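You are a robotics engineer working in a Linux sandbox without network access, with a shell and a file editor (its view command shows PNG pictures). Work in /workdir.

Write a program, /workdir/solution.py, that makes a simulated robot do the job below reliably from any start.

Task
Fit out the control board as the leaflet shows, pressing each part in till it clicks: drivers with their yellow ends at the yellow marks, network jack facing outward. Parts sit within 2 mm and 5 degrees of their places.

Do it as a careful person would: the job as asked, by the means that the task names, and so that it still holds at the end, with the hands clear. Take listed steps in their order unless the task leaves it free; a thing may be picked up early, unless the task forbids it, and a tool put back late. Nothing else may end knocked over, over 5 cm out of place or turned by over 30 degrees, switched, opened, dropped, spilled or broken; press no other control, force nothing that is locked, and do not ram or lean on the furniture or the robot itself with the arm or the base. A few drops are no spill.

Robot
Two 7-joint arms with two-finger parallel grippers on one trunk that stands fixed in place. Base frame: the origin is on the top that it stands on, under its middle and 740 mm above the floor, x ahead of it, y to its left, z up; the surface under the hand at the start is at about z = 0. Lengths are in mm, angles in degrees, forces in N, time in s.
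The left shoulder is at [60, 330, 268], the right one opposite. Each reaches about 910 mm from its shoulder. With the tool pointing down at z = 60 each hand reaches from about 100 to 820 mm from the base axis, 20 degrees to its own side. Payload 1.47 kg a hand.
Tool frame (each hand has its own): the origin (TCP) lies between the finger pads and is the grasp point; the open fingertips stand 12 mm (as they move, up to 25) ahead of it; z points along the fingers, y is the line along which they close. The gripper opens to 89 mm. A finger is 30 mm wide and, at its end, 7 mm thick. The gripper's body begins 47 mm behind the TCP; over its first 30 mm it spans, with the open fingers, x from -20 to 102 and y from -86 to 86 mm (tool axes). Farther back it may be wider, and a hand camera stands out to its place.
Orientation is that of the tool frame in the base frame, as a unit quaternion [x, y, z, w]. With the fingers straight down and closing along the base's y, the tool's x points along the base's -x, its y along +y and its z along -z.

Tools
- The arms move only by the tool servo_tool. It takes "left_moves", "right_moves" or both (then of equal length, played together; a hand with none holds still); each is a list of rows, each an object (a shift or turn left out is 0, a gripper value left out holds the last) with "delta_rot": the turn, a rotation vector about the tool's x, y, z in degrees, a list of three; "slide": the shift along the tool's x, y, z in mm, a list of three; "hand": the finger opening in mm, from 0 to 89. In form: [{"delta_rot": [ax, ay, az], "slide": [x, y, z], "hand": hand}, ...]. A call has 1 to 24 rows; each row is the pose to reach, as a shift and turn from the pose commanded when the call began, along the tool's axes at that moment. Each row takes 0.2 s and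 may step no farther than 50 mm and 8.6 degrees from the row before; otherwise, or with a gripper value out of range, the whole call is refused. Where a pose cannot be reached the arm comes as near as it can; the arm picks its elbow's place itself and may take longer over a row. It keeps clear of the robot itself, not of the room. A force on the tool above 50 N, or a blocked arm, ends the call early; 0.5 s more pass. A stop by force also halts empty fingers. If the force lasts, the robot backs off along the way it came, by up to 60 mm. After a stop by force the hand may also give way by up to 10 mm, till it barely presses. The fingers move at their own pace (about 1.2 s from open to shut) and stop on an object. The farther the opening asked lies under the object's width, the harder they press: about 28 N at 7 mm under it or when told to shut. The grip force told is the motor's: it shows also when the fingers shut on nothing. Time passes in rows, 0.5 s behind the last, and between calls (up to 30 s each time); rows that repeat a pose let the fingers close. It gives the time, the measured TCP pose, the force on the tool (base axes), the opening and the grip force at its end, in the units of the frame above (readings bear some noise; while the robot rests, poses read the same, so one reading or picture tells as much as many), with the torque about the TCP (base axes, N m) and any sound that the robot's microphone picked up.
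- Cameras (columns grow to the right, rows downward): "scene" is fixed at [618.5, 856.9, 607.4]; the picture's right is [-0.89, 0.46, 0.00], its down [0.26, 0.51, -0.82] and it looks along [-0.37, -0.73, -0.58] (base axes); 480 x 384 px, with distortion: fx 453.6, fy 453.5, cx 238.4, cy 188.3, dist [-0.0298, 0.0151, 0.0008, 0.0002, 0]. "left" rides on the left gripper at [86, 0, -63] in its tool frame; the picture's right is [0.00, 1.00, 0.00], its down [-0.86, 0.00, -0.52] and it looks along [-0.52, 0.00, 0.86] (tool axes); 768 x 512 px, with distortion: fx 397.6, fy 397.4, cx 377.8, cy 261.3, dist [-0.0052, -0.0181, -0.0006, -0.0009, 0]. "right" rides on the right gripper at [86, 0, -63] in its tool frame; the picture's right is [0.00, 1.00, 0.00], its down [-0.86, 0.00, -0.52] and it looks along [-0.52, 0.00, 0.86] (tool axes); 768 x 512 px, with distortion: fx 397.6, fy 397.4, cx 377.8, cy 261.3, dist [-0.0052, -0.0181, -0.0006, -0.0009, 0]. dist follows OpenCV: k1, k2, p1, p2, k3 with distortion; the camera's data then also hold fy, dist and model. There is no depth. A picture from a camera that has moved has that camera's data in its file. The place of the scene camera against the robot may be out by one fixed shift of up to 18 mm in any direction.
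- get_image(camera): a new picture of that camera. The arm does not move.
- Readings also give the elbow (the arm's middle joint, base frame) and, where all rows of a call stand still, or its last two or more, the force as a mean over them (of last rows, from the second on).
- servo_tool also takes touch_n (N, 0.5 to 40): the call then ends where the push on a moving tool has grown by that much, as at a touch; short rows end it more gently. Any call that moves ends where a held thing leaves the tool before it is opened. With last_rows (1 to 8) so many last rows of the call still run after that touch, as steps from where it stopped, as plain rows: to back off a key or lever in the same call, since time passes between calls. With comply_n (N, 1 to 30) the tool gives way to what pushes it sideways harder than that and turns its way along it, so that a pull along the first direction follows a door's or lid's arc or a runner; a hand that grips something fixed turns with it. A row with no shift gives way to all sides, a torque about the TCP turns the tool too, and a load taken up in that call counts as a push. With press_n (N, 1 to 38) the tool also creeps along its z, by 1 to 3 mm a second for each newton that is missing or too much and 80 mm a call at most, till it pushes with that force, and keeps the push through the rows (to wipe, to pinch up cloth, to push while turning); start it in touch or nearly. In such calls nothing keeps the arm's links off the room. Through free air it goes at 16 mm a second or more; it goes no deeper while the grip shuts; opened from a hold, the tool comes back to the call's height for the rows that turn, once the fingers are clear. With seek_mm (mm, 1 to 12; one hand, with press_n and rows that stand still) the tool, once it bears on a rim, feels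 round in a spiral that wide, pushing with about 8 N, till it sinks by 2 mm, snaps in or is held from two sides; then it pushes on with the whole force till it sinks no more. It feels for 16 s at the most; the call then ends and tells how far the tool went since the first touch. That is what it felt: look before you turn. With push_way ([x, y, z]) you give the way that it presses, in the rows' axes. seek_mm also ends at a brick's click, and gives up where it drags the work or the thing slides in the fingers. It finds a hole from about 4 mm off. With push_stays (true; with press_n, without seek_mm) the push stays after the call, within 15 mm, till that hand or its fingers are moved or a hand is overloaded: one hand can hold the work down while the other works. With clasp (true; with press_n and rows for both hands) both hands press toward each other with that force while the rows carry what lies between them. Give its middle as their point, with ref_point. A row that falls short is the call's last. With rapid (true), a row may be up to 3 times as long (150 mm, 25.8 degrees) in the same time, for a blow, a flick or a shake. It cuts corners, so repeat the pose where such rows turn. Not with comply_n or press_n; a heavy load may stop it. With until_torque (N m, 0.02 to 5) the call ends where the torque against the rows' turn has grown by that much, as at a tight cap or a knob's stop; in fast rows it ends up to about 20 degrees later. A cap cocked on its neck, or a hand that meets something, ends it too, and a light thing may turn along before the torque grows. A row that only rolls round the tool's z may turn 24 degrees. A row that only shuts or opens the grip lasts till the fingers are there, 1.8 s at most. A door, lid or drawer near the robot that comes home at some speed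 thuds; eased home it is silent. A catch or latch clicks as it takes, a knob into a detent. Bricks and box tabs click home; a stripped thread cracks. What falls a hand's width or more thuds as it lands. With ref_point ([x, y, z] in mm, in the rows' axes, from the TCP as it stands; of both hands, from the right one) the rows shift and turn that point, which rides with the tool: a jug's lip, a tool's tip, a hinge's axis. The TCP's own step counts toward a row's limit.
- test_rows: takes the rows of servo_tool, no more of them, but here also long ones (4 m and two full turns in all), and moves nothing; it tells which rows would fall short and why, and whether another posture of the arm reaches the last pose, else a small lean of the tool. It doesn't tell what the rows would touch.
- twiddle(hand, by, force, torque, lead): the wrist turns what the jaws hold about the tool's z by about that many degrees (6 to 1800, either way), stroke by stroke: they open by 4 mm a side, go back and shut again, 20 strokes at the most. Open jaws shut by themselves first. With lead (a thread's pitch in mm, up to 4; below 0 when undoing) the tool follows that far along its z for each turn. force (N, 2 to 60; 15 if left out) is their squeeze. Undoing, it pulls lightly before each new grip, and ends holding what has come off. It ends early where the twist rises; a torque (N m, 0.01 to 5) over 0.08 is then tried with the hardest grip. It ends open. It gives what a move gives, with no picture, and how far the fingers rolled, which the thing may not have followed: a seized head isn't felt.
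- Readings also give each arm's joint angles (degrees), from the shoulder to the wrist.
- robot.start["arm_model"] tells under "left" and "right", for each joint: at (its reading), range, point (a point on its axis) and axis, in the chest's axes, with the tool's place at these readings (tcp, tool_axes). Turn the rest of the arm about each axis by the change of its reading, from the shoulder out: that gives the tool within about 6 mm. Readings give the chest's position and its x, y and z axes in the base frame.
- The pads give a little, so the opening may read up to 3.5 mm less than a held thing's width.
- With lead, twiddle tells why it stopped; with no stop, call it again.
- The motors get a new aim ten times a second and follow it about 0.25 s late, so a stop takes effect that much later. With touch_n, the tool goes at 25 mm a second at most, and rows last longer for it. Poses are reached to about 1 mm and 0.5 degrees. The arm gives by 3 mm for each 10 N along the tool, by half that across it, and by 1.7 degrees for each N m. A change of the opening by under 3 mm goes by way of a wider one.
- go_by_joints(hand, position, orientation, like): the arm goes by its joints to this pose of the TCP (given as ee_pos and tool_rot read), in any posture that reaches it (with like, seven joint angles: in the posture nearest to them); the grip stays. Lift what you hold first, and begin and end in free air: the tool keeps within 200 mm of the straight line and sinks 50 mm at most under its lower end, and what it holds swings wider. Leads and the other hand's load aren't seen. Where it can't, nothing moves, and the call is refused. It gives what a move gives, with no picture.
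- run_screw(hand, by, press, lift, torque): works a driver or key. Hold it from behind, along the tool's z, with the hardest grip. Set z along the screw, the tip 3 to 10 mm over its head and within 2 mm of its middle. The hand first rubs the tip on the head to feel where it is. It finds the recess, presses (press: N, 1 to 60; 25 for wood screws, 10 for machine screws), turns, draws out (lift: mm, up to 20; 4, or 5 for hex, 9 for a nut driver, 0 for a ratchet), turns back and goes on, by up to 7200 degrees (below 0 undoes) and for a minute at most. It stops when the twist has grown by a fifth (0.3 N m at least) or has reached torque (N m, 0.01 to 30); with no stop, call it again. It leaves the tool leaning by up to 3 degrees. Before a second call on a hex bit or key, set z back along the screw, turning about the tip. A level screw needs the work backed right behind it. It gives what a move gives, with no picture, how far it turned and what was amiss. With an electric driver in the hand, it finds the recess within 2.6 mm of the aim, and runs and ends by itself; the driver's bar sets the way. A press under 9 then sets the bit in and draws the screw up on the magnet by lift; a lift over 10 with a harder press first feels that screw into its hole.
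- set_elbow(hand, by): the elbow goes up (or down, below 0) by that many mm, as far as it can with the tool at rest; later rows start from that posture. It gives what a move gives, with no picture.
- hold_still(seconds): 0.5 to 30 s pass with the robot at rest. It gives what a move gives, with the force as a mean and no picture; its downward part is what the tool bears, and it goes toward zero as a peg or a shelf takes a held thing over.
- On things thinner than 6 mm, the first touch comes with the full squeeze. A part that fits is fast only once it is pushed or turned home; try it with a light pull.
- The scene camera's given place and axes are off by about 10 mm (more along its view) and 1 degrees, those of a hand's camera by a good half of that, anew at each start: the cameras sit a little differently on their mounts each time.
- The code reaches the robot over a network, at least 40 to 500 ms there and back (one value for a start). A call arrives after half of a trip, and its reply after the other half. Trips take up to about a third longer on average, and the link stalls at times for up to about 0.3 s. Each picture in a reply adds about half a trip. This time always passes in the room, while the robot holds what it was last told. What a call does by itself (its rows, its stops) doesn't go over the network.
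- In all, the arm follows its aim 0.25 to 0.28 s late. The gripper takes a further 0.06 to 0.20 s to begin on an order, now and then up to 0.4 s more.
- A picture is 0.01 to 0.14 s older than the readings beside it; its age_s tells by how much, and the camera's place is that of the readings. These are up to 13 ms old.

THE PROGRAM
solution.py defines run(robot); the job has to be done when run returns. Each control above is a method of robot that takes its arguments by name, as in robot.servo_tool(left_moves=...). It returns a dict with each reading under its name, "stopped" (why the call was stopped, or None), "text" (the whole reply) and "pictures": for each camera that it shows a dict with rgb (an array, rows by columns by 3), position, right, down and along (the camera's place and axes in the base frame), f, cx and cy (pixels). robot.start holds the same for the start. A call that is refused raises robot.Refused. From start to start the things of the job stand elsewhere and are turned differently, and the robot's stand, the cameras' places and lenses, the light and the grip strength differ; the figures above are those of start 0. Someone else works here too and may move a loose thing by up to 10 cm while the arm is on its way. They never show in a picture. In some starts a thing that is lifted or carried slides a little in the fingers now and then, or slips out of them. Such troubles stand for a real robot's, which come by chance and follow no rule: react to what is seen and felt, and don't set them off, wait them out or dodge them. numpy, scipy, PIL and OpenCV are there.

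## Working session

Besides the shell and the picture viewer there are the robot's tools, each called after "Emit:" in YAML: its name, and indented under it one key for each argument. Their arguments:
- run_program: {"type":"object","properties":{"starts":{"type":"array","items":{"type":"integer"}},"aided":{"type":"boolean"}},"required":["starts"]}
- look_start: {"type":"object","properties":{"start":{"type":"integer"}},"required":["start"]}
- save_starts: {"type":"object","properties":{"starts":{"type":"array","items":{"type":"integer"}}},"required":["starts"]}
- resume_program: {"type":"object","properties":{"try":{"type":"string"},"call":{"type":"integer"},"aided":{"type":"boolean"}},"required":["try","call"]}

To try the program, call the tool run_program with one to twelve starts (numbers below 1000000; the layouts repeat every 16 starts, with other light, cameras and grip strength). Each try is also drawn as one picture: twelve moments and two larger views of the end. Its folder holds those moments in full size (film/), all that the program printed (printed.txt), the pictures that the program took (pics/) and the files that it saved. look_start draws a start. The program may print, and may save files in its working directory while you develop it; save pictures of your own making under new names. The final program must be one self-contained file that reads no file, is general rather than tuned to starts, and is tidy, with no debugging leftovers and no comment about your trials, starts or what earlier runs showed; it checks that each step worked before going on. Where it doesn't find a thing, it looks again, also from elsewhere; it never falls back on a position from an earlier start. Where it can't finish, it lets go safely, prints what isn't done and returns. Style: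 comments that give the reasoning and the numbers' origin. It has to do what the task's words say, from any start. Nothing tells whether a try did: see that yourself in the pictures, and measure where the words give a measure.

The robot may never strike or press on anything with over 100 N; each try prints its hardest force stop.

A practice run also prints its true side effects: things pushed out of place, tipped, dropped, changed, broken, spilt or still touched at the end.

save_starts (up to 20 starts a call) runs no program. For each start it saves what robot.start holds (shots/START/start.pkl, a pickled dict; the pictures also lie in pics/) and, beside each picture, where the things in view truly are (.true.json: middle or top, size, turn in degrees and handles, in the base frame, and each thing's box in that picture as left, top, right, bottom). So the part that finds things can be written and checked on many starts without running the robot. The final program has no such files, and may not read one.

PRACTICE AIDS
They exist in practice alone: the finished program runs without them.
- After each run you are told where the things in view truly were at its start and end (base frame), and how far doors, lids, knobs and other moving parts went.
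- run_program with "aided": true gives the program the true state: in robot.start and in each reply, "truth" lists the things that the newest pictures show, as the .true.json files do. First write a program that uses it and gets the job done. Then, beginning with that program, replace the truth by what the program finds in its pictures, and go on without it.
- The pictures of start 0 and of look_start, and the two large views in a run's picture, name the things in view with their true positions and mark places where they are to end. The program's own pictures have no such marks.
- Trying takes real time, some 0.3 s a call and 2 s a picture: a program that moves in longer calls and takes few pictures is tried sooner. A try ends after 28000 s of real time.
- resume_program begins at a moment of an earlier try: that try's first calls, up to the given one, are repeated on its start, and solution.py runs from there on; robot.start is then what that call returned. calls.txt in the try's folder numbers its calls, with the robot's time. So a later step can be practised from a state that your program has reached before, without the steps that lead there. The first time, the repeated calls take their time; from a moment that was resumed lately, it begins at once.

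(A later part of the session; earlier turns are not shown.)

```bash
# Light and colour cast vary, so colours are taken relative to the bench top's. A tint is (red - green, blue - green)
# over the sum of the three; brightness is the log of the brightest. Glare and blur draw a tint toward grey, so each
# material covers a line from grey to its purest tint. The figures are sampled from photos of the things themselves:
# purest tint, least share of it, fit of paler tints, spread about the line, darkest, brightest.
GREY = np.array([0.07, -0.03])
PALETTE = {UNKNOWN: ((0.07, -0.04), 0.0, 1.0, 0.025, -3.0, 1.5),
           TABLE: ((-0.008, 0.004), 0.78, 0.0, 0.010, -2.2, 0.6),
           PCB: ((-0.28, -0.23), 0.3, 0.85, 0.025, -2.0, 0.9),
           PLATE: ((0.102, -0.103), 0.3, 0.8, 0.022, -1.5, 0.9),
           BLACK: ((0.00, -0.10), 0.0, 1.0, 0.045, -3.0, -0.9),
           RACK: ((0.055, -0.022), 0.0, 1.0, 0.013, -2.0, -0.2),
           SHINY: ((0.07, -0.05), 0.0, 1.0, 0.035, -0.9, 1.5),
           MIRROR: ((-0.02, 0.11), 0.0, 1.0, 0.035, -1.5, -0.3),
           PAPER: ((0.03, -0.13), 0.0, 1.0, 0.035, -1.4, 0.9),
           SMOKE: ((0.022, -0.012), 0.25, 0.7, 0.011, -0.9, 0.5),
           YELLOW: ((0.21, -0.27), 0.4, 0.4, 0.045, -0.7, 0.9),
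           GREEN: ((-0.32, -0.32), 0.4, 0.3, 0.028, -1.8, 0.6),
           NAVY: ((-0.05, 0.27), 0.2, 0.5, 0.020, -1.5, 0.1),
           BLUE: ((-0.12, 0.33), 0.35, 0.4, 0.035, -1.3, 0.1),
           SKY: ((-0.19, 0.14), 0.5, 0.4, 0.060, -1.6, 0.7),
           RED: ((0.65, -0.03), 0.25, 0.4, 0.035, -1.4, 0.7)}
TINTS, LIGHTS = np.linspace(-0.5, 0.75, 256), np.linspace(-3, 1.5, 46)
USUAL_TABLE = np.array([115, 140, 165])  # the bench top's blue grey, until a photo shows enough of it


@cache
def fitness():
    """Tables of how well (0 to 1) each tint and each brightness fits each material."""
    tints = np.stack(np.meshgrid(TINTS, TINTS, indexing='ij'), -1).reshape(-1, 2) - GREY
    by_tint, by_light = [], []
    for material in MATERIALS:
        purest, least, glare, spread, darkest, brightest = PALETTE[material]
        way = purest - GREY
        share = tints @ way / (way @ way)
        offs = (np.linalg.norm(tints - np.clip(share, lowest, 1)[:, None] * way, axis=1) for lowest in (least, 0))
        pure, pale = (1 / (1 + (off / spread) ** 4) for off in offs)
        by_tint.append(np.maximum(pure, glare * pale))
        by_light.append(0.25 + 0.75 / (1 + ((LIGHTS - np.clip(LIGHTS, darkest, brightest)) / 0.25) ** 2))
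    return np.float32(by_tint), np.float32(by_light)


def rung(values, ladder):
    return np.clip((values - ladder[0]) / (ladder[1] - ladder[0]) + 0.5, 0, len(ladder) - 1).astype(np.int32)


def table_colour(rgb, otherwise):
    """The bench top's colour in a picture; it is the only large blue grey surface about."""
    pixels = rgb[::4, ::4].reshape(-1, 3) + 1.0
    red, green, blue = pixels.T
    bluish = (blue > 1.17 * red) & (blue < 1.7 * red) & (green > 1.05 * red) & (blue > 0.98 * green)
    pixels = pixels[bluish & (blue < 250) & (green > 50)]
    if len(pixels) < 0.08 * len(red):
        return otherwise
    return np.median(pixels / pixels[:, 1:2], axis=0) * np.median(pixels[:, 1])


@cache
def ray_grid(lens, width, height):
    """A ray for each two by two pixels."""
    return np.float32(undistort(lens, np.stack(np.meshgrid(np.arange(0.5, width, 2), np.arange(0.5, height, 2)), -1)))


class Photo(View):
    """A view with its colours worked out. `robot` holds the robot's solids as they stood."""

    def __init__(self, picture, mount, table, robot):
        super().__init__(picture, mount)
        self.table, self.robot = np.float32(table), robot

    @property
    def tones(self):
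        return self.rgb.astype(np.float32)

    @cached_property
    def colours(self):
        """Each pixel's places in the tables of fitness. The 0.03 keeps the grain from tinting black."""
        red, green, blue = cv2.split(cv2.GaussianBlur(self.tones, (0, 0), 0.7) / self.table + 0.03)
        total = red + green + blue
        tint = rung((red - green) / total, TINTS) * len(TINTS) + rung((blue - green) / total, TINTS)
        light = rung(np.log(np.maximum(np.maximum(red, green), blue)), LIGHTS)
        return tint.astype(np.uint16), light.astype(np.uint8)

    def fits(self, material, where=np.s_[:, :]):
        (by_tint, by_light), (tint, light) = fitness(), self.colours
        return by_tint[material, tint[where]] * by_light[material, light[where]]

    def stands_out(self):
        """Pixels whose tint differs from that of their surroundings, as a sheen or a shadow on the bench does not."""
        around = cv2.medianBlur(np.ascontiguousarray(self.rgb[4::8, 4::8]), 17)
        around = cv2.resize(around, self.rgb.shape[1::-1]) / self.table + 0.03
        here = cv2.GaussianBlur(self.tones, (0, 0), 1.0) / self.table + 0.03
        return np.abs(here / here.sum(2, keepdims=True) - around / around.sum(2, keepdims=True)).sum(2) > 0.07

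    def contrast(self, y, x):
        """How sharply the colour changes at the rim of a patch of pixels."""
        lo, hi = np.maximum([y.min() - 8, x.min() - 8], 0), (y.max() + 9, x.max() + 9)
        tones = np.log(self.rgb[lo[0]:hi[0], lo[1]:hi[1]] + np.float32(15))
        patch = np.zeros(tones.shape[:2], np.uint8)
        patch[y - lo[0], x - lo[1]] = 1
        rim = cv2.morphologyEx(patch, cv2.MORPH_GRADIENT, np.ones((3, 3))) > 0
        step = cv2.morphologyEx(cv2.GaussianBlur(tones, (0, 0), 1.0), cv2.MORPH_GRADIENT, np.ones((5, 5)))
        return np.median(np.linalg.norm(step[rim], axis=1))

    @cached_property
    def lines(self):
        """The way that lines run at each pixel, as cosine and sine of twice their angle; zero where there are none."""
        tones = cv2.GaussianBlur(np.sqrt(self.tones), (0, 0), 0.7)
        gx, gy = (cv2.Sobel(tones, -1, *order, scale=1 / 8) for order in ((1, 0), (0, 1)))
        xx, yy, xy = (cv2.transform(a * b, np.ones((1, 3))) for a, b in ((gx, gx), (gy, gy), (gx, gy)))
        lines = np.dstack([yy - xx, -2 * xy]) / (xx + yy + 0.02)[..., None]
        return cv2.GaussianBlur(lines, (0, 0), 0.8).astype(np.float16)


class Look:
    """A photo with what is known to be in it: each pixel's solid, material and depth, and how well its colour fits."""

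    def __init__(self, photo, solids, materials, owners):
        self.photo, self.solids = photo, np.vstack([solids, photo.robot])
        height, width = photo.rgb.shape[:2]
        depth, which, _ = cast(self.solids, photo.pose.p,
                               ray_grid(photo.lens, width, height) @ np.float32(photo.pose.R.T))
        unknown = len(photo.robot) + 1  # the robot's solids, and last the void
        material = np.r_[materials, [UNKNOWN] * unknown].astype(np.uint8)[which]
        self.which, self.material, self.depth = (a.reshape(height // 2, width // 2).repeat(2, 0).repeat(2, 1)
                                                 for a in (which.astype(np.int16), material, np.float32(depth)))
        self.owners, self.fit = owners + [None] * unknown, photo.fits(self.material)

    def covered_by(self, things):
        return np.array([owner in things for owner in self.owners])[self.which]

    def shows(self, point):
        """Whether a part at that point (10 mm round it, 25 mm deep) would be in plain view."""
        points = point + 10 * np.array([[0, 0, 0], [1, 0, 0], [-1, 0, 0], [0, 1, 0], [0, -1, 0]])
        pixels = self.photo.project(points)
        if not self.photo.inside(pixels, 10).all():
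            return False
        x, y = pixels.astype(int).T
        return (self.depth[y, x] > np.linalg.norm(points - self.photo.pose.p, axis=1) - 25).all()


@cache
def sight_lines(shape):
    """200 evenly spread directions, and for each the samples of skin and edges that the shape itself doesn't hide."""
    k = np.arange(200) + 0.5
    z, angle = 1 - k / 100, k * np.pi * (1 + 5 ** 0.5)
    directions = np.c_[np.sqrt(1 - z * z) * np.cos(angle), np.sqrt(1 - z * z) * np.sin(angle), z]
    points, open_to = np.vstack([shape.skin[0], shape.edges[0]]), []
    for eye in shape.middle + directions * 10 * shape.radius:
        far = np.linalg.norm(points - eye, axis=1)
        open_to.append(cast(shape.solids[shape.material != UNKNOWN], eye, unit(points - eye))[0] > far - 0.3)
    return directions, np.array(open_to)


def rate(shape, looks, R, p):
    """The score and the area in view, both in mm2, of the shape with each of the axes R and middles p.

    The score counts the area whose colour the shape explains better than what lies behind it, and the edges that
    run along lines of the photo.
    """
    directions, open_to = sight_lines(shape)
    (patches, normals, material), (middles, halves) = shape.skin, shape.edges
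    # Many poses at once get an even share of the samples: 80000 in all, but 150 each at least.
    share = min(1.0, max(80000 / len(R), 150) / open_to.shape[1])
    chosen = np.flatnonzero(np.arange(open_to.shape[1]) * 0.618034 % 1 < share)
    points = np.float32(np.vstack([patches, middles]) - shape.middle)
    score, seen = np.zeros(len(R)), np.zeros(len(R))
    for look in looks:
        photo = look.photo
        eye = np.einsum('nij,ni->nj', R, photo.pose.p - p)
        n, k = np.nonzero(open_to[(eye @ directions.T).argmax(1)][:, chosen])
        world = (points[chosen] @ np.float32(R).transpose(0, 2, 1))[n, k] + p[n]
        k, pixels = chosen[k], photo.project(world)
        x, y = np.clip(pixels + 0.5, 0, photo.last).astype(int).T
        sight = eye[n] - points[k]
        far = np.sqrt(np.einsum('ij,ij->i', sight, sight))
        shows = photo.inside(pixels) & (look.depth[y, x] > far - 2)

        i = np.flatnonzero(shows & (k < len(patches)))
        area = np.maximum(np.einsum('ij,ij->i', sight[i], normals[k[i]]), 0) / far[i]
        score += np.bincount(n[i], area * (photo.fits(material[k[i]], (y[i], x[i])) - look.fit[y[i], x[i]]), len(R))
        seen += np.bincount(n[i], area, len(R))

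        # An edge counts as a strip a third of a step wide; the 0.3 makes an edge with no line under it a loss.
        i = np.flatnonzero(shows & (k >= len(patches)))
        half = np.einsum('nij,nj->ni', R[n[i]], halves[k[i] - len(patches)])
        dx, dy = (photo.project(world[i] + half) - pixels[i]).T
        lines, length = photo.lines[y[i], x[i]], np.hypot(dx, dy) + 1e-6
        along = (lines[:, 0] * (dx * dx - dy * dy) + lines[:, 1] * 2 * dx * dy) / length ** 2
        score += np.bincount(n[i], shape.step / 3 * 2 * length * far[i] / photo.lens[0] * (along - 0.3), len(R))
    return score / share, seen / share


def search(shape, looks, R, p, spread):
    """The best pose near the given ones: ever fewer of the best are shaken, by ever less than the spread."""
    chance, spread = np.random.default_rng(0), np.array(spread, float)
    score = rate(shape, looks, R, p)[0]
    for keep in (300, 120, 60, 30, 16, 8, 4):
        best = np.argsort(-score)[:keep]
        R, p, shakes = R[best], p[best], max(6, 150 // len(best))
        change = chance.normal(size=(len(best), shakes, 2, 3)) * spread.reshape(2, 3)
        change[:, 0] = 0
        R = (turn(change[:, :, 1].reshape(-1, 3)).reshape(len(best), shakes, 3, 3) @ R[:, None]).reshape(-1, 3, 3)
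        p = (p[:, None] + change[:, :, 0]).reshape(-1, 3)
        score = rate(shape, looks, R, p)[0]
        best = score.reshape(-1, shakes).argmax(1) + shakes * np.arange(len(best))
        R, p, score, spread = R[best], p[best], score[best], spread * 0.75
    k = score.argmax()
    return Pose(p[k], R[k]) * Pose(-shape.middle)


def search_turns(shape, looks, R, pose, spread):
    """The same, from one place with several axes."""
    return search(shape, looks, R, np.tile(pose(shape.middle), (len(R), 1)), spread)


@cache
def rests(shape):
    """The ways to lie on a flat surface, as (axes, height of the middle): the hull's faces under the centre of mass."""
    volume = shape.solids[:, 12:15].prod(1)
    centre = volume @ shape.solids[:, :3] / volume.sum()
    planes = np.unique(ConvexHull(shape.corners).equations.round(4), axis=0)
    ways = []
    for normal, offset in zip(planes[:, :3], planes[:, 3]):
        foot = centre - (centre @ normal + offset) * normal
        if (planes[:, :3] @ foot + planes[:, 3]).max() < 0.02:
            ways.append((Rotation.align_vectors([-UP], [normal])[0].as_matrix(), -(shape.middle @ normal + offset)))
    return ways


def laid(shape, R):
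    """The way of lying that is nearest to these axes."""
    lying, height = max(rests(shape), key=lambda way: way[0][2] @ R[2])
    return Rotation.align_vectors([UP], [R @ lying[2]])[0].as_matrix() @ R, height


class Match:
    """A pose after the fit of its edges, with the share of them that was found (support), its score and its area."""

    def __init__(self, shape, looks, pose, slack, reaches=(3, 2, 1.5)):
        self.pose, self.support, self.information = fit_edges(shape, pose, looks, slack, reaches)
        self.score, self.area = (a[0] for a in rate(shape, looks, self.pose.R[None], self.pose(shape.middle)[None]))


# Slack in x, y, z and in the turns about them: for a part flat on the bench, flat on something else, or leaning.
FLAT, LEVEL, FREE = (3, 3, 0.15, 0.05, 0.05, 8), (3, 3, 3, 1.5, 1.5, 8), (3, 3, 3, 8, 8, 8)
QUARTER_TURNS = Rotation.create_group('O').as_matrix()


def locate(shape, looks, spot):
    """The best match near a spot. Boxy parts look much alike after quarter turns, so all 24 are compared."""
    chance = np.random.default_rng(1)
    R = np.array([yaw @ lying for lying, _ in rests(shape) for yaw in yaws(range(0, 360, 6))])
    pose = search(shape, looks, R, spot + chance.normal(size=(len(R), 3)), (2.5, 2.5, 2.5, 0, 0, 9))
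    middle = pose(shape.middle)
    R, heights = map(np.array, zip(*(laid(shape, R) for R in pose.R @ QUARTER_TURNS)))
    on_bench = middle[2] < laid(shape, pose.R)[1] + 4  # the lowest thing to lie on, the plate, is 7 mm high
    p = np.tile(middle, (len(R), 1))
    if on_bench:
        p[:, 2] = heights
    pose = search(shape, looks, R, p, (1.5, 1.5, 0 if on_bench else 1.5, 0, 0, 4))
    lying = Match(shape, looks, pose, FLAT if on_bench else LEVEL)
    if lying.support > 0.72 and lying.score > 0.7 * lying.area > 0:
        return lying
    # It may lean on something. A free fit always does a little better, so it has to win clearly.
    R = Rotation.random(1200, chance).as_matrix()
    pose = search(shape, looks, R, middle + chance.normal(size=(len(R), 3)), (2, 2, 2, 10, 10, 10))
    leaning = Match(shape, looks, search_turns(shape, looks, pose.R @ QUARTER_TURNS, pose, (1, 1, 1, 4, 4, 4)), FREE)
    rise = leaning.pose(shape.middle)[2] - lying.pose(shape.middle)[2]
    differs = np.linalg.norm(leaning.pose.since(lying.pose)[3:]) > 5 or abs(rise) > 2
    better = leaning.score > 1.08 * lying.score and leaning.support > lying.support + 0.1
    return leaning if differs and better else lying


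def unevenness(shape, looks, pose):
    """The area in mm2 whose brightness is out of line with the rest of its face (fully so at half as much again)."""
    total, solids = 0.0, placed(shape.solids, pose)
    for look in looks:
        photo, corners = look.photo, look.photo.project(pose(shape.corners))
        lo, hi = np.clip([corners.min(0), corners.max(0)], 0, photo.last).astype(int)
        x, y = np.mgrid[lo[0]:hi[0] + 1, lo[1]:hi[1] + 1].reshape(2, -1)
        depth, which, face = cast(solids, photo.pose.p, photo.rays(np.c_[x, y]))
        label = np.where((which >= 0) & (depth < look.depth[y, x] + 2), shape.material[which] * 3 + face, -1)
        light = LIGHTS[photo.colours[1][y, x]]
        for region in (label == k for k in np.unique(label[label >= 0])):
            odd = np.minimum(np.abs(light[region] - np.median(light[region])) / 0.4, 1)
            total += odd @ (depth[region] / photo.lens[0]) ** 2
    return total


def right_way_round(kind, looks, pose):
    """Of a pose and its twin the one that explains the part's holes, which otherwise are blots on plain faces."""
    if not kind.twin:
        return pose
    options = [Match(kind.shape, looks, option, np.array(LEVEL) / 10) for option in (pose, pose * kind.twin)]
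    return max(options, key=lambda match: match.score - 2 * unevenness(kind.inner, looks, match.pose)).pose
#DEV
Match.__repr__=lambda self:'%s score %.0f area %.0f support %.2f' % (self.pose, self.score, self.area, self.support)
E
```

```text
(no output)
```

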